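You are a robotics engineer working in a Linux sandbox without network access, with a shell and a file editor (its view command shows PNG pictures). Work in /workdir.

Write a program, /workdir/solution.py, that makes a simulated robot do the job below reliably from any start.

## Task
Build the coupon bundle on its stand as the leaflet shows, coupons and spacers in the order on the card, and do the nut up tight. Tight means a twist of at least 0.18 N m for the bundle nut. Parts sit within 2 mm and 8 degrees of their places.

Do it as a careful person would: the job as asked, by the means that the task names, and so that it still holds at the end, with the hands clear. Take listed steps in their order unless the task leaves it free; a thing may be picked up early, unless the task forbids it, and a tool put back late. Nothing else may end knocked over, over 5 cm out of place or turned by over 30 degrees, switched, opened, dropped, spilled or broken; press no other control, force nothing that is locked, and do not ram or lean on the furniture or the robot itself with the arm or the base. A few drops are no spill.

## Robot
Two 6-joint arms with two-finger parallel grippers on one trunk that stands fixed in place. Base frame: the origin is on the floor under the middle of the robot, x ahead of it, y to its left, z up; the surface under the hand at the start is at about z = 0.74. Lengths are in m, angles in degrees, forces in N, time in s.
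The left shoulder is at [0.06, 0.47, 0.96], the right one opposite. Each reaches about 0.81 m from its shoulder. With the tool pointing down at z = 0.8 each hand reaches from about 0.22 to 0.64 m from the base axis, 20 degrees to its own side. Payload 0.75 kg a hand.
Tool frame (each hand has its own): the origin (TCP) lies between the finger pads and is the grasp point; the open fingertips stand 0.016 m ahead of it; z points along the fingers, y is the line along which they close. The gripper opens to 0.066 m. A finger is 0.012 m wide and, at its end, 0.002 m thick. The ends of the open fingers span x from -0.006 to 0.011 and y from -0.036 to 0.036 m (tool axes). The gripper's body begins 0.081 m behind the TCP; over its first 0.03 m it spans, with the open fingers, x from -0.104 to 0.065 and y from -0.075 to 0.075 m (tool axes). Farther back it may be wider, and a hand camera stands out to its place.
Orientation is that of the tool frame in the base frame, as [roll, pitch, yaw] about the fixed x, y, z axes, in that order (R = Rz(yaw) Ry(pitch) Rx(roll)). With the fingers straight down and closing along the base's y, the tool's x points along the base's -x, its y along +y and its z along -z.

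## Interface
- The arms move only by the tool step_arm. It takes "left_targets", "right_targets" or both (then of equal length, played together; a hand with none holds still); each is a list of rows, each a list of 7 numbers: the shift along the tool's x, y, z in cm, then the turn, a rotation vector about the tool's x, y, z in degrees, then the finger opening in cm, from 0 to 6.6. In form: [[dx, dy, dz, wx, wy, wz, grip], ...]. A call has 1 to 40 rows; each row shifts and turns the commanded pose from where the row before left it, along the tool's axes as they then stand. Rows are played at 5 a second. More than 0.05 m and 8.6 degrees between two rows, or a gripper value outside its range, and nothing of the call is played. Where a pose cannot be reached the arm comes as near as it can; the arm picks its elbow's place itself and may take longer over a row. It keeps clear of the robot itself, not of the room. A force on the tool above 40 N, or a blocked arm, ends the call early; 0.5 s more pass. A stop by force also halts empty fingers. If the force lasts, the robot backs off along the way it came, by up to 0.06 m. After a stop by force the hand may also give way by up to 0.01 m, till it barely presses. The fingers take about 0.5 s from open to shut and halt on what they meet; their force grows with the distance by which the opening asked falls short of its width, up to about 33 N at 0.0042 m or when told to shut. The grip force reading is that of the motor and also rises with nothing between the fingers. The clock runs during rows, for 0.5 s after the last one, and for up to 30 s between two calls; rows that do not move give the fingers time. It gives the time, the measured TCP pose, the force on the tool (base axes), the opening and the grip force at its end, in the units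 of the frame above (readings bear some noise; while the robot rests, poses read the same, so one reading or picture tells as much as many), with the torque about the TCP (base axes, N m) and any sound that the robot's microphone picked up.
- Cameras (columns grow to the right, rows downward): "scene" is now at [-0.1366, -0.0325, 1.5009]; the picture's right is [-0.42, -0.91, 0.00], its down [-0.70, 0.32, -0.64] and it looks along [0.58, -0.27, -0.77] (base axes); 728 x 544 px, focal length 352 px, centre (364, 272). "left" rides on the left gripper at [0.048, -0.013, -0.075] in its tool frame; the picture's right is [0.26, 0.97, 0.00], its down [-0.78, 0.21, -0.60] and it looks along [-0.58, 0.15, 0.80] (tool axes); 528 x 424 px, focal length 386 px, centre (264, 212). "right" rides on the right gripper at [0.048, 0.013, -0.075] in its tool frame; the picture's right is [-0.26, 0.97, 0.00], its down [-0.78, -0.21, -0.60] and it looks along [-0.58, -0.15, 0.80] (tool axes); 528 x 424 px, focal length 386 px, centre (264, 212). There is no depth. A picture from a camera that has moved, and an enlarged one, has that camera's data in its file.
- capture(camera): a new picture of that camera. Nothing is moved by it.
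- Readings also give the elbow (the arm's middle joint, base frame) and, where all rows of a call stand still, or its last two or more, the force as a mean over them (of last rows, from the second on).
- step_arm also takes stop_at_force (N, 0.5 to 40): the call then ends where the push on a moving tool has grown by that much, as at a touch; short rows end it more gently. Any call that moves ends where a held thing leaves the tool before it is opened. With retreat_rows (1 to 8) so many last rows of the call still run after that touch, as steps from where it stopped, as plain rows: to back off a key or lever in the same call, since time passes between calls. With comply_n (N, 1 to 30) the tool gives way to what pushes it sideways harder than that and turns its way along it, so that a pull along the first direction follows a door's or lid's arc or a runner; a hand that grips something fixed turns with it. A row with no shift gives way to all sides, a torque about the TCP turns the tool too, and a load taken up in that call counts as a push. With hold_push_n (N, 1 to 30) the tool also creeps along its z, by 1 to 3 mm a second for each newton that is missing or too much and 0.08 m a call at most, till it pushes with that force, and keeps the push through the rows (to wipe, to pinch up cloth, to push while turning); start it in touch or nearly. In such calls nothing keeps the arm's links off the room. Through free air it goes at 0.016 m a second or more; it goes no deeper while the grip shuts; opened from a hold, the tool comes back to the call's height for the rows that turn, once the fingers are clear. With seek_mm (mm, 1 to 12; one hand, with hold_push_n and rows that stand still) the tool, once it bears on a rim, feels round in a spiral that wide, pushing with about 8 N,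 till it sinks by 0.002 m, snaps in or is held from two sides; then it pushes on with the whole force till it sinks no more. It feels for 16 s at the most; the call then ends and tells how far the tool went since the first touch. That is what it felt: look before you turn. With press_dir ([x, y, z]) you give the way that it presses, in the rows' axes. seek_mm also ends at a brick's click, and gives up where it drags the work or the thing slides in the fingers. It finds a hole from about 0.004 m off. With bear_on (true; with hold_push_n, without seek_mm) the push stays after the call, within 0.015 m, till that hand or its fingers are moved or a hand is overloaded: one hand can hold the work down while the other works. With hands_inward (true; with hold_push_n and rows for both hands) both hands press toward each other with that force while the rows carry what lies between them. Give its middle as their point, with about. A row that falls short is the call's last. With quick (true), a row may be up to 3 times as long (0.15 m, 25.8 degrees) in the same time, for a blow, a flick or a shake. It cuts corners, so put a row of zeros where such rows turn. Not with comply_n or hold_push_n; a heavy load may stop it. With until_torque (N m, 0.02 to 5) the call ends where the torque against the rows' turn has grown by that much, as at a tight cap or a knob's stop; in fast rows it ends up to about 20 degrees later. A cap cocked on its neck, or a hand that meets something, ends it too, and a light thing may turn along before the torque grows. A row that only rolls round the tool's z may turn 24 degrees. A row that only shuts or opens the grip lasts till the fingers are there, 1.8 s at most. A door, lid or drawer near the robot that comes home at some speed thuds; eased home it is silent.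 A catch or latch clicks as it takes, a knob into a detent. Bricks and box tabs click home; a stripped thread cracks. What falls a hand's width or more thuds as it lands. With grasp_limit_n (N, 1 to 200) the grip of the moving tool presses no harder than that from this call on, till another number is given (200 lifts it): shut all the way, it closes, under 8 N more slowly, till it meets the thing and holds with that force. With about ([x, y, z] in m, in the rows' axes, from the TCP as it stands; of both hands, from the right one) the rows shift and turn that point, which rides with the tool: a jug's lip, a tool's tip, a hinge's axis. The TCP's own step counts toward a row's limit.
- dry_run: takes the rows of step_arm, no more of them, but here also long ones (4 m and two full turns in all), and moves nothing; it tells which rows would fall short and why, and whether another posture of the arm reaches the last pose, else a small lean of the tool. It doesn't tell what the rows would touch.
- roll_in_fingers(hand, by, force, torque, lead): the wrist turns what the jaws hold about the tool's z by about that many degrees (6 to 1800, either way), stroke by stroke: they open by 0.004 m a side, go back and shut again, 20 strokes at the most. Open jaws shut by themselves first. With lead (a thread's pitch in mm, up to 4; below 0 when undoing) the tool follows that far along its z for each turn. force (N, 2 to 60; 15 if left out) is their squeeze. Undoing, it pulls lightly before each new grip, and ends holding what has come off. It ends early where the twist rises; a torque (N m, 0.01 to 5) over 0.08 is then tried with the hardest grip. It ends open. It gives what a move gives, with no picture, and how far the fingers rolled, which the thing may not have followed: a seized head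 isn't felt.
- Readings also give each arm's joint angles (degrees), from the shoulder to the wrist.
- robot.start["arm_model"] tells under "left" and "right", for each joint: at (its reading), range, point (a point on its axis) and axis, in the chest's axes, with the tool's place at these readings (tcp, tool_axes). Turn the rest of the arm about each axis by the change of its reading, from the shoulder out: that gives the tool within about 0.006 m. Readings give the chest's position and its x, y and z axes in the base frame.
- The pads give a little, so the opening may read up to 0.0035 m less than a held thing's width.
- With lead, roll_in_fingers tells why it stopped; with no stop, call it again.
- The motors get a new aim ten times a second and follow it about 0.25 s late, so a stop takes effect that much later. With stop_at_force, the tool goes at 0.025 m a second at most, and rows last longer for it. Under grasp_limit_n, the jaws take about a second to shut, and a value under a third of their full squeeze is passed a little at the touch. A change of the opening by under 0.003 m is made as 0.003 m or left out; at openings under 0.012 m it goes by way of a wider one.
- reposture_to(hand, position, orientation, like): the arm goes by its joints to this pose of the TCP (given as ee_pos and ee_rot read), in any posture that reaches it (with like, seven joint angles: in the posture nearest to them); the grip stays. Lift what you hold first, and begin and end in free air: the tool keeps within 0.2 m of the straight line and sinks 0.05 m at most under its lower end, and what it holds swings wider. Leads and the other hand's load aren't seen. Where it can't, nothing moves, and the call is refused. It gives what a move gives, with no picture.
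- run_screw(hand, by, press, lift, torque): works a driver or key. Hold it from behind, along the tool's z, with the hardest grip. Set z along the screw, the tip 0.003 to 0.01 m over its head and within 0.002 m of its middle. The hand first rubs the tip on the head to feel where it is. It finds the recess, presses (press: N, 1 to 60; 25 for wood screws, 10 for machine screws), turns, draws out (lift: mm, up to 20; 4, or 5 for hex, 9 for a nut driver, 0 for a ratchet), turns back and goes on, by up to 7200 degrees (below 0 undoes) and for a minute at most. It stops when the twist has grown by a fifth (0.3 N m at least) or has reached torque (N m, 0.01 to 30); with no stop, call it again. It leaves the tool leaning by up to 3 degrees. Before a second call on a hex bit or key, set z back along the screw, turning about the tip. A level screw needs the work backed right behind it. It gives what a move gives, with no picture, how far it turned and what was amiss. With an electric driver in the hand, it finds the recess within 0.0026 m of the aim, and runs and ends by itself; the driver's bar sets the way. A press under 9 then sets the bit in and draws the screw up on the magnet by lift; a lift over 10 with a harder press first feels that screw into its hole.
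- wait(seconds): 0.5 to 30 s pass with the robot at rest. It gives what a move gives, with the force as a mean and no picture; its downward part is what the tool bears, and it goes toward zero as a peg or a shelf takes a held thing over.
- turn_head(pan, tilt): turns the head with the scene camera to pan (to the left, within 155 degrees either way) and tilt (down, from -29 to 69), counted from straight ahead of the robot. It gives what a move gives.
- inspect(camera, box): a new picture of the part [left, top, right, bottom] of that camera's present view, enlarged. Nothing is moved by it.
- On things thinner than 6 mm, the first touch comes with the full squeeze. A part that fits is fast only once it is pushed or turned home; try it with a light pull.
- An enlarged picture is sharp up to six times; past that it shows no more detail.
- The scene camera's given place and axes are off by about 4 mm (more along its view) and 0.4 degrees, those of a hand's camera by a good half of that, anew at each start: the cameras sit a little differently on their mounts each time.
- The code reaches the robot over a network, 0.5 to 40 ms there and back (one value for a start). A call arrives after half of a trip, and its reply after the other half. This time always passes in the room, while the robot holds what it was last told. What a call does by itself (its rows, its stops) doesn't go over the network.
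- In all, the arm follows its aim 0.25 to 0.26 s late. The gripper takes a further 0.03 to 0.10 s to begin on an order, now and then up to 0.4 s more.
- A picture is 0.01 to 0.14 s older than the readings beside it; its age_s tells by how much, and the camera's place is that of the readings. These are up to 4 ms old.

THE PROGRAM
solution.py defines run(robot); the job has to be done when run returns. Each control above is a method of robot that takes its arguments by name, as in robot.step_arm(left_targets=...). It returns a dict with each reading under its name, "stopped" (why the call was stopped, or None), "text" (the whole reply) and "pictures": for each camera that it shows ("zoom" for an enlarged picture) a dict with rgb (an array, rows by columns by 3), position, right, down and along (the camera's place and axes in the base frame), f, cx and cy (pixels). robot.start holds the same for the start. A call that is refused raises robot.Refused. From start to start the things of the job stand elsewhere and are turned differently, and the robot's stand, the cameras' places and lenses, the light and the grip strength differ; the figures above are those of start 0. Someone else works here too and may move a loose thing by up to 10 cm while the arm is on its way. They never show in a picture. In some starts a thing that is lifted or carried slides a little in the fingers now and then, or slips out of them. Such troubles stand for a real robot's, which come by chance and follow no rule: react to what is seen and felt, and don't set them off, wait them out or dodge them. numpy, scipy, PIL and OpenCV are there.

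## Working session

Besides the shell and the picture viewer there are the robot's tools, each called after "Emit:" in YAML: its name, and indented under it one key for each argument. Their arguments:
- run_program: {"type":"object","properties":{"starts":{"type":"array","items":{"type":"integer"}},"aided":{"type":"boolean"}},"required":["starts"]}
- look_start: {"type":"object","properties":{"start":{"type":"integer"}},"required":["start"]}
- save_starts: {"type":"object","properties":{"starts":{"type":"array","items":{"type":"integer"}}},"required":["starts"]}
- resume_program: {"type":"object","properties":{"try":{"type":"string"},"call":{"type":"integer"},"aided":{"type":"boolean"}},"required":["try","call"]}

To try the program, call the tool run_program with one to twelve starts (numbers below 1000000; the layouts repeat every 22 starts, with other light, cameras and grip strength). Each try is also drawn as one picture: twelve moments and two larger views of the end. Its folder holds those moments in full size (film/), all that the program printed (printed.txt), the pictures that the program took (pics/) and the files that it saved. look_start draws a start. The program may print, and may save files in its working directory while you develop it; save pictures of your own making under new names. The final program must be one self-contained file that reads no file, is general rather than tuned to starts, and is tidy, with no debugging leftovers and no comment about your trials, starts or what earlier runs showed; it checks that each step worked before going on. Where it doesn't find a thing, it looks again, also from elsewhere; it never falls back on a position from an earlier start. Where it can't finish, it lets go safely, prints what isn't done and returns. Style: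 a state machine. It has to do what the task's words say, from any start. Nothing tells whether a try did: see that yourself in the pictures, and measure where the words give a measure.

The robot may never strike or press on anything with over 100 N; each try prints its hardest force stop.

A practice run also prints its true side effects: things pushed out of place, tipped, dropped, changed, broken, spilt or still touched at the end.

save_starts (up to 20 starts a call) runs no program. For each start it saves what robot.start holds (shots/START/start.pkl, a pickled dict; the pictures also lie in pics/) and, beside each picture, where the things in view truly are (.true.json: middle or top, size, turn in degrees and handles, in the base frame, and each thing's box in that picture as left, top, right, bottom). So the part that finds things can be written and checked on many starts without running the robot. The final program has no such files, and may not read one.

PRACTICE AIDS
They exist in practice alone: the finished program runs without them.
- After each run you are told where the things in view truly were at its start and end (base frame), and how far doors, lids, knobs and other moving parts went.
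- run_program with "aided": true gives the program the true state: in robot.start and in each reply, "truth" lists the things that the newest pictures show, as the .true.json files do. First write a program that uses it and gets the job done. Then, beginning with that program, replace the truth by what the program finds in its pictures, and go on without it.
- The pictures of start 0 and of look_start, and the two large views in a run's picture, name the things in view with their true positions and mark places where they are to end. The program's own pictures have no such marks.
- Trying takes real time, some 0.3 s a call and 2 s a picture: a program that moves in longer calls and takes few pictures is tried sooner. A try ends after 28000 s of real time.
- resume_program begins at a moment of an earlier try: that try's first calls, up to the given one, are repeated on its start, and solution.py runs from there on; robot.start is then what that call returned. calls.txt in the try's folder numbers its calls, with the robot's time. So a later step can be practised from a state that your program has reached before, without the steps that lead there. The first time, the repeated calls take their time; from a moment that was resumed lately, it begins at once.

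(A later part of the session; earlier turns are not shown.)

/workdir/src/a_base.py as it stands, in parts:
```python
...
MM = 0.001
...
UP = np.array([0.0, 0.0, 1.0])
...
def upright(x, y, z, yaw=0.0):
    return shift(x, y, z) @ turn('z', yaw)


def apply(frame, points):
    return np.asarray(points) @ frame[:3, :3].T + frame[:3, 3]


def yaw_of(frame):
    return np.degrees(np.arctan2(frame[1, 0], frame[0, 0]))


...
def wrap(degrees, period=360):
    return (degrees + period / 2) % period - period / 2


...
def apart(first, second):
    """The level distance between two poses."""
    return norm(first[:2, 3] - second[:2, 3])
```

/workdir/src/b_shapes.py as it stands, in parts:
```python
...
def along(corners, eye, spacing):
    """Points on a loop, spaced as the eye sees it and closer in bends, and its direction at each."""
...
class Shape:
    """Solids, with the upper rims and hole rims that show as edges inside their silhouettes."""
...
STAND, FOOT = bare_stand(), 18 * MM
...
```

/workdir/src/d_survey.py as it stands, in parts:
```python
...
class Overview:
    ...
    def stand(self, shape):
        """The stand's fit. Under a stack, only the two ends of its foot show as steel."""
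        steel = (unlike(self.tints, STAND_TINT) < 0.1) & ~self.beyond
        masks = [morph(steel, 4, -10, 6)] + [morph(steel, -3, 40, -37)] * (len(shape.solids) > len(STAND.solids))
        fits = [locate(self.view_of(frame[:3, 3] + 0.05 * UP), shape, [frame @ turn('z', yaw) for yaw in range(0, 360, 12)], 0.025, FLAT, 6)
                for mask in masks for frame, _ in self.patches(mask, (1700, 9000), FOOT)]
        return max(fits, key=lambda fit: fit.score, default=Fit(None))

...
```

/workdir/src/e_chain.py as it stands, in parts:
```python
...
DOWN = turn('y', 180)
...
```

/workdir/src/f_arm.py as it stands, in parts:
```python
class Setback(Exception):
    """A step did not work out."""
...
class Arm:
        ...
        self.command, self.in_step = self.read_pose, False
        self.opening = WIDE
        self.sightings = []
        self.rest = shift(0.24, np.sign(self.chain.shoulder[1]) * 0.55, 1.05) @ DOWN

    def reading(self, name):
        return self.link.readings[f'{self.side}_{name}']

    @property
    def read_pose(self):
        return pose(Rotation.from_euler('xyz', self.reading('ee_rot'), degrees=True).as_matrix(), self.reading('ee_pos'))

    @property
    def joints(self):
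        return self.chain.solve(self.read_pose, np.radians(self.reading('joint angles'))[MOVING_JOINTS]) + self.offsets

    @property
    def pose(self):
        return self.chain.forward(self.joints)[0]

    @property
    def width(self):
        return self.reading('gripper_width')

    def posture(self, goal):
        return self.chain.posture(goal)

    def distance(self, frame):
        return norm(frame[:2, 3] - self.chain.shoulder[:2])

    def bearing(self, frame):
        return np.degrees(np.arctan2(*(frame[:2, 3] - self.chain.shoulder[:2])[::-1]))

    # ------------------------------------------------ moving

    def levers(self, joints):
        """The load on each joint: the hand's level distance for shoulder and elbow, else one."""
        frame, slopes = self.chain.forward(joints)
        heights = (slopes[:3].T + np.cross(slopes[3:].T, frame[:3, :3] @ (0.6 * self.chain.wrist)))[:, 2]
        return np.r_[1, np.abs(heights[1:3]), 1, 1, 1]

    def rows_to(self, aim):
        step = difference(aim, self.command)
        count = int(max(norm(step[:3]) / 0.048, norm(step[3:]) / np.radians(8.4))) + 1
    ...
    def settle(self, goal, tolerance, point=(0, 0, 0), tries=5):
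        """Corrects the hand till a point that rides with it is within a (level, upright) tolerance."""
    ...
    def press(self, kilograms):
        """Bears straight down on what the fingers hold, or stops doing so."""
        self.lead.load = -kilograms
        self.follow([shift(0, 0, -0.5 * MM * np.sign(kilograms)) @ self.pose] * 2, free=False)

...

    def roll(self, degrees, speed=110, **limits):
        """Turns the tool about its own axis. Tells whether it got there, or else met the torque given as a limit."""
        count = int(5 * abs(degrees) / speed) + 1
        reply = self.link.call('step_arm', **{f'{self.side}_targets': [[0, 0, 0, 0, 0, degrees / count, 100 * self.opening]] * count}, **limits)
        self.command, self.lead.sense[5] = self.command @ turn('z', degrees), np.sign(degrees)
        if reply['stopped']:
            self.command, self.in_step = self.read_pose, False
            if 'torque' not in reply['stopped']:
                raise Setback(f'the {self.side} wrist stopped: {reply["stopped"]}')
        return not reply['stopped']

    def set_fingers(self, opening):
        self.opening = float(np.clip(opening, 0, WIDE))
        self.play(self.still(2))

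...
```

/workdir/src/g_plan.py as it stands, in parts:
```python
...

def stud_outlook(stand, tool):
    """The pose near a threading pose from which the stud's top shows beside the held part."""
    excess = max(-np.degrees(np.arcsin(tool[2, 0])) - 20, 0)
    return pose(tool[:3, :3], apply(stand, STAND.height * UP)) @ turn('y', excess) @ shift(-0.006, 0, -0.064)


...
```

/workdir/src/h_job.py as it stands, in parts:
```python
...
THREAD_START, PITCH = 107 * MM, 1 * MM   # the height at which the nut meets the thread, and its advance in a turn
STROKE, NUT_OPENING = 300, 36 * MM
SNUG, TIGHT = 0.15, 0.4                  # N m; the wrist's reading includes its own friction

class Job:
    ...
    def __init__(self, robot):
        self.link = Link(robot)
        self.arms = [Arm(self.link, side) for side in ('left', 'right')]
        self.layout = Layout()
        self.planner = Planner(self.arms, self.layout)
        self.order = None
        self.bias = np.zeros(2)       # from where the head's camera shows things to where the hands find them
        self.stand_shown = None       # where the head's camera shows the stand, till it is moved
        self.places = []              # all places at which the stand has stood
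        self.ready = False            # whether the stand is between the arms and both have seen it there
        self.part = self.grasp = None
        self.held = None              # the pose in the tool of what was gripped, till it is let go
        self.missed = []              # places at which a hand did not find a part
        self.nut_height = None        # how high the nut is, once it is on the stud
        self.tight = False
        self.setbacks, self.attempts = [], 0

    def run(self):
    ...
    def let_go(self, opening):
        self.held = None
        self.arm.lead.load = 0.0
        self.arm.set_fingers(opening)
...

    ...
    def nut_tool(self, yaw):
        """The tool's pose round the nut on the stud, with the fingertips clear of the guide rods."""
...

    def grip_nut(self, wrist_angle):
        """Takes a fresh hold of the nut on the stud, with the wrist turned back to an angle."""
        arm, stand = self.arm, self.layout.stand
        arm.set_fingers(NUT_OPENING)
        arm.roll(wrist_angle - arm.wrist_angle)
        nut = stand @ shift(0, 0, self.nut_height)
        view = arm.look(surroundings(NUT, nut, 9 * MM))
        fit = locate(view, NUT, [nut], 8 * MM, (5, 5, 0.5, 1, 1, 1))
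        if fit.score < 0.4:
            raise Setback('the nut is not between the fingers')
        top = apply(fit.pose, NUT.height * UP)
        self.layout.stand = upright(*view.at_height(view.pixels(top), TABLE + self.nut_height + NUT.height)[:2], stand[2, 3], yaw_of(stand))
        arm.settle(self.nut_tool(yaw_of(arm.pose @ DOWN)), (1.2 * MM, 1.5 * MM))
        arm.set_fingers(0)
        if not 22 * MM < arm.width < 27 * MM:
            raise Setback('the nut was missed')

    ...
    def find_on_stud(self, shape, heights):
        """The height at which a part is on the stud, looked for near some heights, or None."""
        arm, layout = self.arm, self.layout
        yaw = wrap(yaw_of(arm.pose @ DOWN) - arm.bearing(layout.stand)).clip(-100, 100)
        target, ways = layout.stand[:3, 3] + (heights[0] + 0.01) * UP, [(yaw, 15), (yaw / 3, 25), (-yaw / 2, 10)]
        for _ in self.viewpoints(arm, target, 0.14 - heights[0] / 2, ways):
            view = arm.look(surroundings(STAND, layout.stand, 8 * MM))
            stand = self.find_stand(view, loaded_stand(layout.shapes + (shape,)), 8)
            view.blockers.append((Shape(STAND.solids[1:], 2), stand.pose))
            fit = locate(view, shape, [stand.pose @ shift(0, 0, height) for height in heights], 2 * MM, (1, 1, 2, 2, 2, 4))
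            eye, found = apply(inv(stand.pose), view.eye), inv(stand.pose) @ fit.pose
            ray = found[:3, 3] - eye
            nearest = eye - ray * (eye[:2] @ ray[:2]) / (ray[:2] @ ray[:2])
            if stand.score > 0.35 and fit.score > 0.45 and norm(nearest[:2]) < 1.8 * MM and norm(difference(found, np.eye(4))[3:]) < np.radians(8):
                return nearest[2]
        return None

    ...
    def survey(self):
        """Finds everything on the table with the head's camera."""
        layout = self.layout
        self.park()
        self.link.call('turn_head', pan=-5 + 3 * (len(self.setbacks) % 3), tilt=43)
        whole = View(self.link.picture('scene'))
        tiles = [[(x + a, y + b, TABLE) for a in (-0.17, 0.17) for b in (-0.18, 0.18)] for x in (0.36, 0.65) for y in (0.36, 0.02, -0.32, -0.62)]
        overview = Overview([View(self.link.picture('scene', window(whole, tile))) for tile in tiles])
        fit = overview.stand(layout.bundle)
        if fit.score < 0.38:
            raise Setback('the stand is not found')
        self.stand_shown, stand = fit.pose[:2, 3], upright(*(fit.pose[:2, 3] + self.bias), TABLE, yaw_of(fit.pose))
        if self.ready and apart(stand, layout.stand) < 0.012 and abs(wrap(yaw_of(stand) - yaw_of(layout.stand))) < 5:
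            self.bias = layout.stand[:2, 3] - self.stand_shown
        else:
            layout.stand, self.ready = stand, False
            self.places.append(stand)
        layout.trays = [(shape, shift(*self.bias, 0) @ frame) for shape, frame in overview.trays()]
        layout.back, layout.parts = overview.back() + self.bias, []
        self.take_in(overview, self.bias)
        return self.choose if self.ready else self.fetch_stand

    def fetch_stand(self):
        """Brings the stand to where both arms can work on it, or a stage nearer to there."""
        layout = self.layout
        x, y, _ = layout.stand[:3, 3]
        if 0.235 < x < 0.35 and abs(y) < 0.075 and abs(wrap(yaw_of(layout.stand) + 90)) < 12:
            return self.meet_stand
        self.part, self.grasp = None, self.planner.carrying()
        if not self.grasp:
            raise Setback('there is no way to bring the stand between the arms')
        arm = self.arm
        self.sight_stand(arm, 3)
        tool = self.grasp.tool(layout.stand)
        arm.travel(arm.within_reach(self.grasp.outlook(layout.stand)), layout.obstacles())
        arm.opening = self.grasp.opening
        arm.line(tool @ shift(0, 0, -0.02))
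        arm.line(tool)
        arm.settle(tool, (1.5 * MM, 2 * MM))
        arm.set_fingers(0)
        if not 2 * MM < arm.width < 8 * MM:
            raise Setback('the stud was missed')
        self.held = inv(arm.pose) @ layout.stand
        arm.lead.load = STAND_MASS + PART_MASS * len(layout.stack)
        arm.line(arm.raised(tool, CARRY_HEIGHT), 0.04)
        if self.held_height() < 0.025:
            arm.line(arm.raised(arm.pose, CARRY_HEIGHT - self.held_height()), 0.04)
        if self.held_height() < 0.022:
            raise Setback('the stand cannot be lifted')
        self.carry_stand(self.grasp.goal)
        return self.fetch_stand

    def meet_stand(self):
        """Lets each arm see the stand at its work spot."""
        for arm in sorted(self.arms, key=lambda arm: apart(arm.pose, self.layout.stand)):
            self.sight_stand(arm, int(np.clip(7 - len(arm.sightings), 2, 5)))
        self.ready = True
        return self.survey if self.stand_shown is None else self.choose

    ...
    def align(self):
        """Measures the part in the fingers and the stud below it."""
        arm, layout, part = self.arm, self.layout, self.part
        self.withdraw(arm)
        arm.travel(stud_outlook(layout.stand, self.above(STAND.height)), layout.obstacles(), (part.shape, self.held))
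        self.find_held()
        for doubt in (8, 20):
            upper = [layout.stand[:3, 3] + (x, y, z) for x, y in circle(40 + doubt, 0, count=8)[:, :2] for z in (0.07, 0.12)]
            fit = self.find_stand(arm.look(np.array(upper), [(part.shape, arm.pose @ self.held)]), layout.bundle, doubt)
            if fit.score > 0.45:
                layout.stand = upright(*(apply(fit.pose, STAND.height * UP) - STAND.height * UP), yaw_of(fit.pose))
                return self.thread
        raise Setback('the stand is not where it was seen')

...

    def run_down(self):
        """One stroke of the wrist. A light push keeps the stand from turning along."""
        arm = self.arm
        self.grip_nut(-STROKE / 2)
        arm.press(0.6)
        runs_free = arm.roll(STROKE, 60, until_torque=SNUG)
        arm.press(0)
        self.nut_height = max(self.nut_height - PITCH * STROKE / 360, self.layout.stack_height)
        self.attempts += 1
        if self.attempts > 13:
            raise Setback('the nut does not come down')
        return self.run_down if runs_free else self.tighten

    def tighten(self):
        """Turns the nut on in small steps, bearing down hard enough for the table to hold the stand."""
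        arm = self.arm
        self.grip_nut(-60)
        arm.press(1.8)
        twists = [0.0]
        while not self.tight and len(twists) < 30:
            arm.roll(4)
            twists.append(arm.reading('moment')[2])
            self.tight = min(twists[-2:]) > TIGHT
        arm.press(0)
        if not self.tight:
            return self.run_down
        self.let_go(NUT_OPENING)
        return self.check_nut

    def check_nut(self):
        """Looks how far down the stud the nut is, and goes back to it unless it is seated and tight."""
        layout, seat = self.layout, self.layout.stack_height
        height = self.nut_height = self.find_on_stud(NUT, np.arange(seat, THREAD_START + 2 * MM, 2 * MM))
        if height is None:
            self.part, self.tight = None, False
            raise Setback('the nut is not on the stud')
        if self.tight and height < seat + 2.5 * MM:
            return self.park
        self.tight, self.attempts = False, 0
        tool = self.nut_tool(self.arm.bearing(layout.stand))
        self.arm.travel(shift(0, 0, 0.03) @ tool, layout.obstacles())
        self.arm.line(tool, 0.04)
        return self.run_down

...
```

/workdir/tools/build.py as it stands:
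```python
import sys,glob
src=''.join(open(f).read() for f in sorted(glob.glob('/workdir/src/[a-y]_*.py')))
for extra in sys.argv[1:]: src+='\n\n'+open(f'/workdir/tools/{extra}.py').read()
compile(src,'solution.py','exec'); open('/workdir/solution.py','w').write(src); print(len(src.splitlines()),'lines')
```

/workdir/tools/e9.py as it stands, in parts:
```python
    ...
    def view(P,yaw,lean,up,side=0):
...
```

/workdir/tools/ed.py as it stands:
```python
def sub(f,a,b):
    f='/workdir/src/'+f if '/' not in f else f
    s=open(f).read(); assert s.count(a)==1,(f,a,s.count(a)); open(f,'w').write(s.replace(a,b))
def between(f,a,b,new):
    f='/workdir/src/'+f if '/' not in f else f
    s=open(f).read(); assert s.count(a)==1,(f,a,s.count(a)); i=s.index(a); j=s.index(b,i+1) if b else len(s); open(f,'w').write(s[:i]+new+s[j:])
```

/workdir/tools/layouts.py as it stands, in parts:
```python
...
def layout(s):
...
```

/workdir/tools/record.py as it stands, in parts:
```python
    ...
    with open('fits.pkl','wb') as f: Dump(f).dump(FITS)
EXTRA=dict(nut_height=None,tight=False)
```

```bash
cd /workdir && python3 - <<'EOF'
exec(open('tools/ed.py').read())
J='h_job.py'
sub(J,"SNUG, TIGHT = 0.15, 0.4                  # N m; the wrist's reading includes its own friction",
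      "SNUG, TIGHT = 0.15, 0.29                 # N m beyond the twist of the freely running nut; the task asks for 0.18")
sub(J,"""        self.tight = False
        self.setbacks, self.attempts = [], 0
""","""        self.free_twists = [0.05]     # what the wrist reads while the nut runs freely
        self.tight = False
        self.setbacks, self.attempts = [], 0
""")
sub(J,"""    # ------------------------------------------------ moving

    def park""","""    @property
    def may_stay(self):
        \"\"\"Whether the stand can stay where it is. With parts on it, it is carried only as a last resort, with the nut never.\"\"\"
        x, y, _ = self.layout.stand[:3, 3]
        well_placed = 0.235 < x < 0.35 and abs(y) < 0.075 and abs(wrap(yaw_of(self.layout.stand) + 90)) < 12
        return well_placed or self.nut_height is not None or bool(self.layout.stack) and len(self.setbacks) < 4

    # ------------------------------------------------ moving

    def park""")
sub(J,"        self.stand_shown = None\n        self.let_go(self.grasp.opening)","        self.stand_shown, self.ready = None, False\n        self.let_go(self.grasp.opening)")
sub(J,"""        arm.set_fingers(NUT_OPENING)
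        arm.roll(wrist_angle""","""        arm.set_fingers(NUT_OPENING)
        arm.settle(self.nut_tool(yaw_of(arm.pose @ DOWN)), (2.5 * MM, 2 * MM), tries=2)
        arm.roll(wrist_angle""")
sub(J,"return self.choose if self.ready else self.fetch_stand","return self.choose if self.ready and self.may_stay else self.fetch_stand")
sub(J,"""        x, y, _ = layout.stand[:3, 3]
        if 0.235 < x < 0.35 and abs(y) < 0.075 and abs(wrap(yaw_of(layout.stand) + 90)) < 12:
            return self.meet_stand
""","""        if self.may_stay:
            return self.meet_stand
""")
sub(J,"""        \"\"\"Lets each arm see the stand at its work spot.\"\"\"
        for arm in sorted(self.arms, key=lambda arm: apart(arm.pose, self.layout.stand)):
""","""        \"\"\"Lets the nearer arm see the stand at its work spot, and the other too unless it has seen it often.\"\"\"
        nearer, other = sorted(self.arms, key=lambda arm: apart(arm.pose, self.layout.stand))
        for arm in [nearer] + [other] * (len(other.sightings) < 5):
""")
sub(J,"""            view.blockers.append((Shape(STAND.solids[1:], 2), stand.pose))
""","""            if stand.score > 0.45:
                layout.stand = under_tip(stand.pose)
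            view.blockers.append((Shape(STAND.solids[1:], 2), stand.pose))
""")
sub(J,"layout.stand = upright(*(apply(fit.pose, STAND.height * UP) - STAND.height * UP), yaw_of(fit.pose))","layout.stand = under_tip(fit.pose)")
sub('g_plan.py',"def stud_outlook(stand, tool):","""def under_tip(stand):
    \"\"\"The upright pose of the stand that has the stud's tip at the same place.\"\"\"
    return upright(*(apply(stand, STAND.height * UP) - STAND.height * UP), yaw_of(stand))


def stud_outlook(stand, tool):""")
between(J,"    def run_down(self):","    def check_nut(self):",'''    def run_down(self):
        """One stroke of the wrist. A light push keeps the stand from turning along."""
        arm = self.arm
        self.attempts += 1
        if self.attempts > 13:
            raise Setback('the nut does not come down')
        self.grip_nut(-STROKE / 2)
        arm.press(0.5)
        runs_free = arm.roll(STROKE, 60, until_torque=SNUG)
        self.free_twists += [arm.twist] * runs_free
        arm.press(0)
        self.nut_height = max(self.nut_height - PITCH * STROKE / 360, self.layout.stack_height)
        return self.run_down if runs_free else self.tighten

    def tighten(self):
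        """Turns the nut on in small steps till the wrist feels enough twist, pushing harder if the stand turns along."""
        arm, free_twist = self.arm, np.median(self.free_twists)
        for push in (0.5, 0.7, 0.9):
            self.grip_nut(-60)
            arm.press(push)
            twists, lowest = [0.0], arm.pose[2, 3] - 2.5 * MM
            while not self.tight and len(twists) < 20 and arm.pose[2, 3] > lowest:
                arm.roll(4)
                twists.append(arm.twist - free_twist)
                self.tight = min(twists[-2:]) > TIGHT and arm.pose[2, 3] > lowest
            arm.press(0)
            if self.tight:
                self.let_go(NUT_OPENING)
                return self.check_nut
            if max(twists) < SNUG:
                break
        return self.run_down

''')
sub('f_arm.py',"""    def roll(self, degrees""","""    @property
    def twist(self):
        \"\"\"The torque with which the downward hand turns something clockwise, with the wrist's own friction.\"\"\"
        return self.reading('moment')[2]

    def roll(self, degrees""")
sub('/workdir/tools/record.py',"EXTRA=dict(nut_height=None,tight=False)","EXTRA=dict(nut_height=None,tight=False,free_twists=[0.05])")
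EOF
python3 tools/build.py record
```

```text
1819 lines
```

Emit:
run_program:
  starts: [45,46,47,48,49,50,52,53]
  aided: true

```text
start 45: the program ran to its end; ended at 1605 s after 827 calls; force stops 0; side effects: none; picture: runs/026_start45/film.png
truly, at the start (base frame, m): coupon stand middle [0.59, -0.106, 0.798], turned -104.0 degrees; end plate middle [0.493, 0.016, 0.756], turned -6.0 degrees; plastic spacer middle [0.577, -0.252, 0.744], turned 101.0 degrees; copper coupon middle [0.417, 0.067, 0.756], turned -5.0 degrees; brass spacer middle [0.598, -0.32, 0.744], turned -115.0 degrees; bronze coupon middle [0.504, 0.148, 0.756], turned -3.0 degrees; brass spacer middle [0.616, -0.237, 0.744], turned 175.0 degrees; brass coupon middle [0.42, 0.111, 0.756], turned -6.0 degrees; plastic spacer middle [0.681, -0.29, 0.744], turned 143.0 degrees; blued steel coupon middle [0.496, 0.06, 0.756], turned -4.0 degrees; cast iron coupon middle [0.413, 0.023, 0.756], turned -7.0 degrees; steel spacer middle [0.437, -0.302, 0.747], turned 125.0 degrees; aluminium coupon middle [0.5, 0.104, 0.756], turned -5.0 degrees; plastic spacer middle [0.432, -0.201, 0.744], turned -50.0 degrees; end plate middle [0.424, 0.154, 0.756], turned -4.0 degrees; bundle nut middle [0.468, -0.101, 0.747], turned 121.0 degrees
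truly, at the end (base frame, m): coupon stand middle [0.259, 0.007, 0.798], turned -87.0 degrees; end plate middle [0.493, 0.016, 0.756], turned -6.0 degrees; copper coupon middle [0.26, 0.007, 0.771], turned 93.0 degrees; bronze coupon middle [0.26, 0.007, 0.782], turned 93.0 degrees; brass coupon middle [0.26, 0.007, 0.793], turned 93.0 degrees; blued steel coupon middle [0.26, 0.007, 0.804], turned 93.0 degrees; cast iron coupon middle [0.259, 0.007, 0.815], turned 93.0 degrees; steel spacer middle [0.367, -0.008, 0.747], turned 78.0 degrees; aluminium coupon middle [0.5, 0.104, 0.756], turned -5.0 degrees; end plate middle [0.259, 0.006, 0.76], turned 93.0 degrees; bundle nut middle [0.468, -0.101, 0.747], turned 121.0 degrees; spacer board middle [0.501, -0.384, 0.743], turned -82.0 degrees
536 align: the right arm stopped: stopped in row 16 (right hand): the held thing left the tool; the commanded pose is now
604 pick: the left arm stopped: stopped in row 6 (left hand): the held thing left the tool; the commanded pose is now th
660 look_around: no grey spacer is found
768 look_around: no grey spacer is found within reach
906 look_around: no grey spacer is found within reach
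996 look_around: no grey spacer is found within reach
1135 look_around: no grey spacer is found within reach
1243 look_around: no grey spacer is found within reach
1379 look_around: no grey spacer is found within reach
1464 look_around: no grey spacer is found within reach
1601 look_around: no grey spacer is found within reach
Not done: no grey spacer is found within reach. Not on the stand: grey spacer, silver coupon, white spacer, red end plate. The nut is not known to be tight.
stack 11 cpu 276 wall 2423

start 46: the program ran to its end; ended at 872 s after 556 calls; force stops 0; side effects: none; picture: runs/026_start46/film.png
truly, at the start (base frame, m): coupon stand middle [0.382, -0.23, 0.798], turned 69.0 degrees; end plate middle [0.524, -0.068, 0.756], turned -7.0 degrees; plastic spacer middle [0.469, -0.251, 0.744], turned -111.0 degrees; copper coupon middle [0.449, -0.016, 0.756], turned -6.0 degrees; brass spacer middle [0.422, -0.573, 0.744], turned -75.0 degrees; bronze coupon middle [0.538, 0.063, 0.756], turned -4.0 degrees; brass spacer middle [0.523, -0.241, 0.744], turned 106.0 degrees; brass coupon middle [0.454, 0.028, 0.756], turned -7.0 degrees; blued steel coupon middle [0.529, -0.024, 0.756], turned -5.0 degrees; cast iron coupon middle [0.445, -0.06, 0.756], turned -8.0 degrees; aluminium coupon middle [0.533, 0.019, 0.756], turned -6.0 degrees; plastic spacer middle [0.507, -0.569, 0.744], turned 32.0 degrees; end plate middle [0.458, 0.071, 0.756], turned -5.0 degrees; bundle nut middle [0.663, -0.458, 0.747], turned 19.0 degrees; ribbed board middle [0.491, 0.002, 0.747], turned -96.0 degrees; spacer board middle [0.51, -0.4, 0.743], turned -90.0 degrees
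truly, at the end (base frame, m): coupon stand middle [0.289, 0.001, 0.798], turned -95.0 degrees; end plate middle [0.289, 0.001, 0.839], turned -96.0 degrees; copper coupon middle [0.289, 0.002, 0.772], turned -95.0 degrees; bronze coupon middle [0.289, 0.001, 0.783], turned 85.0 degrees; brass coupon middle [0.289, 0.002, 0.794], turned 85.0 degrees; blued steel coupon middle [0.289, 0.001, 0.805], turned -95.0 degrees; cast iron coupon middle [0.289, 0.001, 0.816], turned -95.0 degrees; aluminium coupon middle [0.289, 0.001, 0.827], turned -96.0 degrees; end plate middle [0.289, 0.001, 0.76], turned 85.0 degrees; bundle nut middle [0.289, 0.001, 0.848], turned -22.0 degrees; spacer board middle [0.51, -0.4, 0.743], turned -90.0 degrees
stack 15 cpu 86 wall 2271

start 47: the program ran to its end; ended at 1525 s after 782 calls; force stops 0; side effects: none; picture: runs/026_start47/film.png
truly, at the start (base frame, m): coupon stand middle [0.443, 0.073, 0.798], turned -33.0 degrees; end plate middle [0.631, 0.304, 0.756], turned 36.0 degrees; plastic spacer middle [0.427, -0.103, 0.744], turned 95.0 degrees; copper coupon middle [0.541, 0.291, 0.756], turned 37.0 degrees; brass spacer middle [0.602, 0.056, 0.744], turned 90.0 degrees; bronze coupon middle [0.552, 0.409, 0.756], turned 39.0 degrees; brass coupon middle [0.514, 0.326, 0.756], turned 36.0 degrees; plastic spacer middle [0.399, -0.042, 0.744], turned -50.0 degrees; blued steel coupon middle [0.605, 0.339, 0.756], turned 38.0 degrees; steel spacer middle [0.503, 0.188, 0.744], turned -104.0 degrees; cast iron coupon middle [0.567, 0.256, 0.756], turned 35.0 degrees; steel spacer middle [0.47, -0.129, 0.744], turned -167.0 degrees; aluminium coupon middle [0.578, 0.374, 0.756], turned 37.0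 degrees; end plate middle [0.488, 0.361, 0.756], turned 38.0 degrees; bundle nut middle [0.625, -0.247, 0.747], turned -94.0 degrees; ribbed board middle [0.559, 0.333, 0.747], turned -53.0 degrees
truly, at the end (base frame, m): coupon stand middle [0.251, -0.022, 0.798], turned -90.0 degrees; end plate middle [0.631, 0.304, 0.756], turned 36.0 degrees; plastic spacer middle [0.251, -0.022, 0.799], turned 51.0 degrees; copper coupon middle [0.251, -0.021, 0.771], turned 89.0 degrees; bronze coupon middle [0.251, -0.022, 0.782], turned 90.0 degrees; brass coupon middle [0.251, -0.021, 0.793], turned 89.0 degrees; blued steel coupon middle [0.251, -0.021, 0.839], turned 91.0 degrees; cast iron coupon middle [0.567, 0.256, 0.756], turned 35.0 degrees; aluminium coupon middle [0.578, 0.374, 0.756], turned 37.0 degrees; end plate middle [0.25, -0.022, 0.76], turned 89.0 degrees; bundle nut middle [0.625, -0.247, 0.747], turned -94.0 degrees
412 lower: the left arm stopped: stopped in row 8 (left hand): the held thing left the tool; the commanded pose is now th
426 check: the blue coupon is not in its place on the stand
581 look_around: no blue coupon is found within reach
739 look_around: no blue coupon is found within reach
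897 look_around: no blue coupon is found within reach
1054 look_around: no blue coupon is found within reach
1210 look_around: no blue coupon is found within reach
1368 look_around: no blue coupon is found within reach
1522 look_around: no blue coupon is found within reach
Not done: no blue coupon is found within reach. Not on the stand: blue coupon, grey spacer, black coupon, grey spacer, silver coupon, white spacer, red end plate. The nut is not known to be tight.
stack 8 cpu 244 wall 2104

start 48: the program ran to its end; ended at 888 s after 577 calls; force stops 0; side effects: none; picture: runs/026_start48/film.png
truly, at the start (base frame, m): coupon stand middle [0.576, 0.043, 0.798], turned 44.0 degrees; end plate middle [0.595, 0.17, 0.756], turned 5.0 degrees; plastic spacer middle [0.57, -0.311, 0.744], turned 113.0 degrees; copper coupon middle [0.511, 0.205, 0.756], turned 6.0 degrees; brass spacer middle [0.474, -0.092, 0.744], turned 41.0 degrees; bronze coupon middle [0.582, 0.301, 0.756], turned 8.0 degrees; brass spacer middle [0.543, -0.257, 0.744], turned 21.0 degrees; brass coupon middle [0.507, 0.249, 0.756], turned 5.0 degrees; plastic spacer middle [0.446, -0.263, 0.744], turned 7.0 degrees; blued steel coupon middle [0.591, 0.213, 0.756], turned 7.0 degrees; steel spacer middle [0.6, -0.115, 0.75], turned 15.0 degrees; cast iron coupon middle [0.515, 0.162, 0.756], turned 4.0 degrees; steel spacer middle [0.482, -0.222, 0.744], turned -106.0 degrees; aluminium coupon middle [0.586, 0.257, 0.756], turned 6.0 degrees; end plate middle [0.502, 0.293, 0.756], turned 7.0 degrees; bundle nut middle [0.345, -0.349, 0.747], turned 127.0 degrees
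truly, at the end (base frame, m): coupon stand middle [0.306, -0.007, 0.798], turned -90.0 degrees; end plate middle [0.306, -0.007, 0.76], turned 90.0 degrees; copper coupon middle [0.306, -0.007, 0.772], turned 90.0 degrees; bronze coupon middle [0.306, -0.007, 0.783], turned -90.0 degrees; brass coupon middle [0.306, -0.007, 0.794], turned 90.0 degrees; blued steel coupon middle [0.306, -0.007, 0.805], turned 90.0 degrees; cast iron coupon middle [0.306, -0.007, 0.816], turned 89.0 degrees; aluminium coupon middle [0.306, -0.007, 0.827], turned 89.0 degrees; end plate middle [0.306, -0.007, 0.839], turned 89.0 degrees; bundle nut middle [0.306, -0.007, 0.848], turned 69.0 degrees
226 pick: the gold spacer was missed
stack 15 cpu 90 wall 2269

start 49: the program ran to its end; ended at 851 s after 532 calls; force stops 0; side effects: none; picture: runs/026_start49/film.png
truly, at the start (base frame, m): coupon stand middle [0.33, 0.11, 0.798], turned 3.0 degrees; end plate middle [0.525, 0.231, 0.756], turned 5.0 degrees; plastic spacer middle [0.465, 0.055, 0.744], turned 63.0 degrees; copper coupon middle [0.441, 0.266, 0.756], turned 6.0 degrees; bronze coupon middle [0.511, 0.362, 0.756], turned 8.0 degrees; brass spacer middle [0.62, 0.114, 0.744], turned -63.0 degrees; brass coupon middle [0.436, 0.31, 0.756], turned 5.0 degrees; plastic spacer middle [0.556, -0.22, 0.744], turned 20.0 degrees; blued steel coupon middle [0.52, 0.275, 0.756], turned 7.0 degrees; cast iron coupon middle [0.445, 0.223, 0.756], turned 4.0 degrees; steel spacer middle [0.435, -0.285, 0.744], turned -52.0 degrees; aluminium coupon middle [0.516, 0.319, 0.756], turned 6.0 degrees; plastic spacer middle [0.627, -0.04, 0.744], turned -176.0 degrees; end plate middle [0.431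, 0.354, 0.756], turned 7.0 degrees; bundle nut middle [0.629, -0.233, 0.747], turned 170.0 degrees; spacer board middle [0.51, -0.1, 0.743], turned -90.0 degrees
truly, at the end (base frame, m): coupon stand middle [0.284, -0.002, 0.798], turned -92.0 degrees; end plate middle [0.285, -0.002, 0.76], turned 88.0 degrees; plastic spacer middle [0.284, -0.002, 0.766], turned 107.0 degrees; copper coupon middle [0.284, -0.002, 0.772], turned 87.0 degrees; bronze coupon middle [0.284, -0.002, 0.783], turned -93.0 degrees; brass spacer middle [0.284, -0.002, 0.788], turned -25.0 degrees; brass coupon middle [0.284, -0.002, 0.794], turned 87.0 degrees; blued steel coupon middle [0.284, -0.002, 0.805], turned 87.0 degrees; cast iron coupon middle [0.284, -0.002, 0.816], turned 87.0 degrees; aluminium coupon middle [0.284, -0.002, 0.827], turned 87.0 degrees; end plate middle [0.284, -0.002, 0.839], turned 87.0 degrees; bundle nut middle [0.284, -0.002, 0.848], turned 104.0 degrees
stack 15 cpu 81 wall 2352

start 50: the program ran to its end; ended at 131 s after 148 calls; force stops 0; side effects: none; picture: runs/026_start50/film.png
truly, at the start (base frame, m): coupon stand middle [0.527, -0.188, 0.798], turned 1.0 degrees; end plate middle [0.485, -0.016, 0.756], turned 8.0 degrees; plastic spacer middle [0.642, -0.151, 0.744], turned 136.0 degrees; copper coupon middle [0.399, 0.014, 0.756], turned 9.0 degrees; brass spacer middle [0.551, -0.359, 0.75], turned -124.0 degrees; bronze coupon middle [0.464, 0.114, 0.756], turned 11.0 degrees; brass spacer middle [0.486, -0.283, 0.744], turned 170.0 degrees; brass coupon middle [0.392, 0.058, 0.756], turned 8.0 degrees; blued steel coupon middle [0.478, 0.027, 0.756], turned 10.0 degrees; cast iron coupon middle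 [0.406, -0.029, 0.756], turned 7.0 degrees; steel spacer middle [0.579, -0.287, 0.744], turned -178.0 degrees; aluminium coupon middle [0.471, 0.071, 0.756], turned 9.0 degrees; plastic spacer middle [0.599, -0.372, 0.744], turned -60.0 degrees; end plate middle [0.385, 0.101, 0.756], turned 10.0 degrees; bundle nut middle [0.418, -0.422, 0.747], turned 116.0 degrees; ribbed board middle [0.435, 0.043, 0.747], turned -81.0 degrees
truly, at the end (base frame, m): coupon stand middle [0.245, 0.003, 0.798], turned -90.0 degrees; end plate middle [0.485, -0.016, 0.756], turned 8.0 degrees; copper coupon middle [0.399, 0.014, 0.756], turned 9.0 degrees; brass spacer middle [0.551, -0.359, 0.75], turned -124.0 degrees; bronze coupon middle [0.464, 0.114, 0.756], turned 11.0 degrees; brass coupon middle [0.392, 0.058, 0.756], turned 8.0 degrees; blued steel coupon middle [0.478, 0.027, 0.756], turned 10.0 degrees; steel spacer middle [0.316, -0.415, 0.744], turned 102.0 degrees; cast iron coupon middle [0.406, -0.029, 0.756], turned 7.0 degrees; aluminium coupon middle [0.471, 0.071, 0.756], turned 9.0 degrees; end plate middle [0.385, 0.101, 0.756], turned 10.0 degrees; bundle nut middle [0.418, -0.422, 0.747], turned 116.0 degrees; spacer board middle [0.51, -0.4, 0.743], turned -90.0 degrees
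108 survey: the stand is not found
111 survey: the stand is not found
114 survey: the stand is not found
116 survey: the stand is not found
118 survey: the stand is not found
121 survey: the stand is not found
123 survey: the stand is not found
126 survey: the stand is not found
128 survey: the stand is not found
Not done: the stand is not found. Not on the stand: red end plate, white spacer, orange coupon, gold spacer, brown coupon, gold spacer, gold coupon, white spacer, blue coupon, grey spacer, black coupon, grey spacer, silver coupon, white spacer, red end plate. The nut is not known to be tight.
stack 0 cpu 30 wall 218

start 52: the program ran to its end; ended at 814 s after 500 calls; force stops 0; side effects: none; picture: runs/026_start52/film.png
truly, at the start (base frame, m): coupon stand middle [0.499, -0.023, 0.798], turned 73.0 degrees; end plate middle [0.496, 0.174, 0.756], turned -12.0 degrees; plastic spacer middle [0.418, 0.001, 0.744], turned -154.0 degrees; copper coupon middle [0.426, 0.232, 0.756], turned -11.0 degrees; brass spacer middle [0.378, -0.026, 0.744], turned -139.0 degrees; bronze coupon middle [0.522, 0.303, 0.756], turned -9.0 degrees; brass spacer middle [0.489, 0.075, 0.744], turned -84.0 degrees; brass coupon middle [0.435, 0.275, 0.756], turned -12.0 degrees; plastic spacer middle [0.595, -0.063, 0.744], turned 37.0 degrees; blued steel coupon middle [0.505, 0.217, 0.756], turned -10.0 degrees; steel spacer middle [0.38, -0.308, 0.744], turned 21.0 degrees; cast iron coupon middle [0.418, 0.189, 0.756], turned -13.0 degrees; aluminium coupon middle [0.513, 0.26, 0.756], turned -11.0 degrees; plastic spacer middle [0.582, 0.043, 0.744], turned -134.0 degrees; end plate middle [0.444, 0.319, 0.756], turned -10.0 degrees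; bundle nut middle [0.459, -0.42, 0.747], turned 127.0 degrees
truly, at the end (base frame, m): coupon stand middle [0.263, 0.057, 0.798], turned -90.0 degrees; end plate middle [0.263, 0.057, 0.76], turned 90.0 degrees; plastic spacer middle [0.263, 0.057, 0.766], turned -99.0 degrees; copper coupon middle [0.263, 0.057, 0.772], turned 90.0 degrees; brass spacer middle [0.264, 0.057, 0.777], turned -75.0 degrees; bronze coupon middle [0.263, 0.057, 0.783], turned 90.0 degrees; brass spacer middle [0.264, 0.057, 0.788], turned -41.0 degrees; brass coupon middle [0.263, 0.057, 0.794], turned 90.0 degrees; blued steel coupon middle [0.263, 0.057, 0.805], turned 90.0 degrees; cast iron coupon middle [0.263, 0.057, 0.816], turned 90.0 degrees; aluminium coupon middle [0.263, 0.057, 0.827], turned 90.0 degrees; plastic spacer middle [0.263, 0.057, 0.799], turned -98.0 degrees; end plate middle [0.263, 0.057, 0.839], turned 90.0 degrees; bundle nut middle [0.263, 0.057, 0.848], turned 69.0 degrees
stack 15 cpu 77 wall 2126

start 53: the program ran to its end; ended at 1257 s after 699 calls; force stops 0; side effects: none; picture: runs/026_start53/film.png
truly, at the start (base frame, m): coupon stand middle [0.569, -0.112, 0.798], turned -64.0 degrees; end plate middle [0.512, 0.053, 0.756], turned 11.0 degrees; plastic spacer middle [0.447, -0.125, 0.744], turned -79.0 degrees; copper coupon middle [0.424, 0.079, 0.756], turned 12.0 degrees; brass spacer middle [0.376, -0.377, 0.744], turned 126.0 degrees; bronze coupon middle [0.484, 0.182, 0.756], turned 14.0 degrees; brass spacer middle [0.462, -0.073, 0.744], turned 36.0 degrees; brass coupon middle [0.415, 0.122, 0.756], turned 11.0 degrees; plastic spacer middle [0.572, -0.354, 0.747], turned 31.0 degrees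; blued steel coupon middle [0.503, 0.096, 0.756], turned 13.0 degrees; steel spacer middle [0.479, -0.166, 0.744], turned 84.0 degrees; cast iron coupon middle [0.433, 0.036, 0.756], turned 10.0 degrees; steel spacer middle [0.393, -0.269, 0.744], turned 167.0 degrees; aluminium coupon middle [0.494, 0.139, 0.756], turned 12.0 degrees; plastic spacer middle [0.379, -0.052, 0.744], turned -169.0 degrees; end plate middle [0.406, 0.165, 0.756], turned 13.0 degrees
truly, at the end (base frame, m): coupon stand middle [0.262, 0.043, 0.798], turned -89.0 degrees; end plate middle [0.512, 0.053, 0.756], turned 11.0 degrees; copper coupon middle [0.262, 0.043, 0.771], turned 91.0 degrees; bronze coupon middle [0.262, 0.043, 0.782], turned 92.0 degrees; brass coupon middle [0.262, 0.043, 0.793], turned 92.0 degrees; blued steel coupon middle [0.262, 0.043, 0.804], turned 92.0 degrees; cast iron coupon middle [0.262, 0.043, 0.815], turned -88.0 degrees; aluminium coupon middle [0.262, 0.043, 0.826], turned 91.0 degrees; end plate middle [0.262, 0.043, 0.76], turned 92.0 degrees; bundle nut middle [0.601, -0.212, 0.747], turned -88.0 degrees
588 look_around: no white spacer is found
681 look_around: no white spacer is found within reach
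707 examine: the white spacer is not where it was seen
797 look_around: no white spacer is found within reach
886 look_around: no white spacer is found within reach
978 look_around: no white spacer is found within reach
1141 look_around: no white spacer is found within reach
1230 look_around: no white spacer is found within reach
1252 examine: the white spacer is not where it was seen
Not done: the white spacer is not where it was seen. Not on the stand: white spacer, red end plate. The nut is not known to be tight.
stack 13 cpu 210 wall 2057
```

```bash
cd /workdir; for s in 46 48 49 52; do echo == $s; grep -E "roll" runs/026_start$s/notes.txt | awk '{printf "%s/%s/Fz%s/Mz%s/w%s ", $4,$5,$11,$13,$15}' | sed 's/\]//g; s/True/T/g; s/w0\.0/w/g'; echo; tail -3 runs/026_start$s/notes.txt; done
```

```text
== 46
300/T/Fz2.3/Mz0.05/w232 300/T/Fz10.7/Mz0.07/w249 300/T/Fz1.8/Mz0.03/w232 300/T/Fz11.3/Mz0.04/w241 300/T/Fz5.3/Mz0.04/w249 300/T/Fz10.6/Mz-0.01/w232 300/T/Fz4.9/Mz0.06/w246 300/False/Fz1.9/Mz-0.16/w232 4/T/Fz12.0/Mz0.12/w232 4/T/Fz12.2/Mz0.17/w232 4/T/Fz10.9/Mz0.2/w232 4/T/Fz10.9/Mz0.23/w229 4/T/Fz10.1/Mz0.26/w229 4/T/Fz10.1/Mz0.3/w229 4/T/Fz11.4/Mz0.3/w229 4/T/Fz9.6/Mz0.35/w229 4/T/Fz8.9/Mz0.39/w232 
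 863.9 #552 check_nut 
 866.4 #555    fit find_stand<find_on_stud bundle 0.58 969 [ 0.6 -0.5  0.8 -0.4 -0.6 -4.5]
 866.4 #555    fit find_on_stud<check_nut NUT 0.79 213 [-0.1 -0.   0.1  0.1  0.3  0.6]
== 48
300/T/Fz11.9/Mz0.06/w235 300/T/Fz5.2/Mz0.06/w248 300/T/Fz3.0/Mz0.05/w235 300/T/Fz9.5/Mz0.08/w235 300/T/Fz7.2/Mz0.08/w248 300/T/Fz7.6/Mz0.04/w235 300/T/Fz10.3/Mz0.05/w235 300/False/Fz0.9/Mz-0.2/w248 4/T/Fz7.0/Mz0.11/w238 4/T/Fz5.6/Mz0.13/w231 4/T/Fz6.4/Mz0.13/w231 4/T/Fz7.3/Mz0.28/w231 4/T/Fz8.1/Mz0.28/w231 4/T/Fz8.4/Mz0.31/w231 4/T/Fz7.4/Mz0.38/w231 4/T/Fz6.9/Mz0.4/w231 
 879.7 #573 check_nut 
 882.1 #576    fit find_stand<find_on_stud bundle 0.55 961 [ 0.7 -0.7  3.  -0.3 -0.1 -0.4]
 882.1 #576    fit find_on_stud<check_nut NUT 0.81 239 [ 0.1 -0.4  0.6  0.5 -0.1  0.8]
== 49
300/T/Fz11.7/Mz0.07/w234 300/T/Fz13.4/Mz0.08/w25 300/T/Fz2.7/Mz0.07/w23 300/T/Fz10.2/Mz0.01/w23 300/T/Fz3.8/Mz0.04/w25 300/T/Fz10.4/Mz0.02/w23 300/T/Fz4.8/Mz0.06/w246 300/False/Fz0.1/Mz-0.22/w23 4/T/Fz1.5/Mz0.19/w246 4/T/Fz3.0/Mz0.13/w246 4/T/Fz2.4/Mz-0.07/w238 4/T/Fz6.6/Mz0.1/w234 4/T/Fz6.0/Mz0.25/w23 4/T/Fz2.7/Mz0.31/w23 4/T/Fz2.5/Mz0.29/w23 4/T/Fz1.6/Mz0.32/w23 4/T/Fz2.5/Mz0.33/w23 4/T/Fz7.7/Mz0.38/w23 4/T/Fz5.7/Mz0.43/w23 
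 842.7 #528 check_nut 
 845.2 #531    fit find_stand<find_on_stud bundle 0.6 1085 [-0.4 -2.5  0.3  0.  -0.1 -3. ]
 845.2 #531    fit find_on_stud<check_nut NUT 0.81 235 [-0.2 -0.2  0.9  0.2  0.   2.1]
== 52
300/T/Fz10.7/Mz0.02/w229 300/T/Fz13.0/Mz0.06/w247 300/T/Fz15.1/Mz0.03/w244 300/T/Fz12.8/Mz0.04/w231 300/T/Fz14.0/Mz0.05/w247 300/T/Fz10.5/Mz0.06/w231 300/T/Fz13.2/Mz0.0/w234 300/False/Fz0.6/Mz-0.19/w247 4/T/Fz11.4/Mz0.26/w247 4/T/Fz11.1/Mz0.32/w247 4/T/Fz12.1/Mz0.26/w247 4/T/Fz12.9/Mz0.2/w247 4/T/Fz13.1/Mz0.13/w247 4/T/Fz13.6/Mz0.1/w242 4/T/Fz10.9/Mz0.01/w237 4/T/Fz11.4/Mz0.18/w231 4/T/Fz8.2/Mz0.34/w229 4/T/Fz8.7/Mz0.39/w229 
 805.5 #496 check_nut 
 808.0 #499    fit find_stand<find_on_stud bundle 0.57 963 [ 1.2 -0.4  1.1 -0.3 -0.4 -0.2]
 808.0 #499    fit find_on_stud<check_nut NUT 0.79 242 [ 0.1 -0.5  0.6  0.4  0.   1.3]
```

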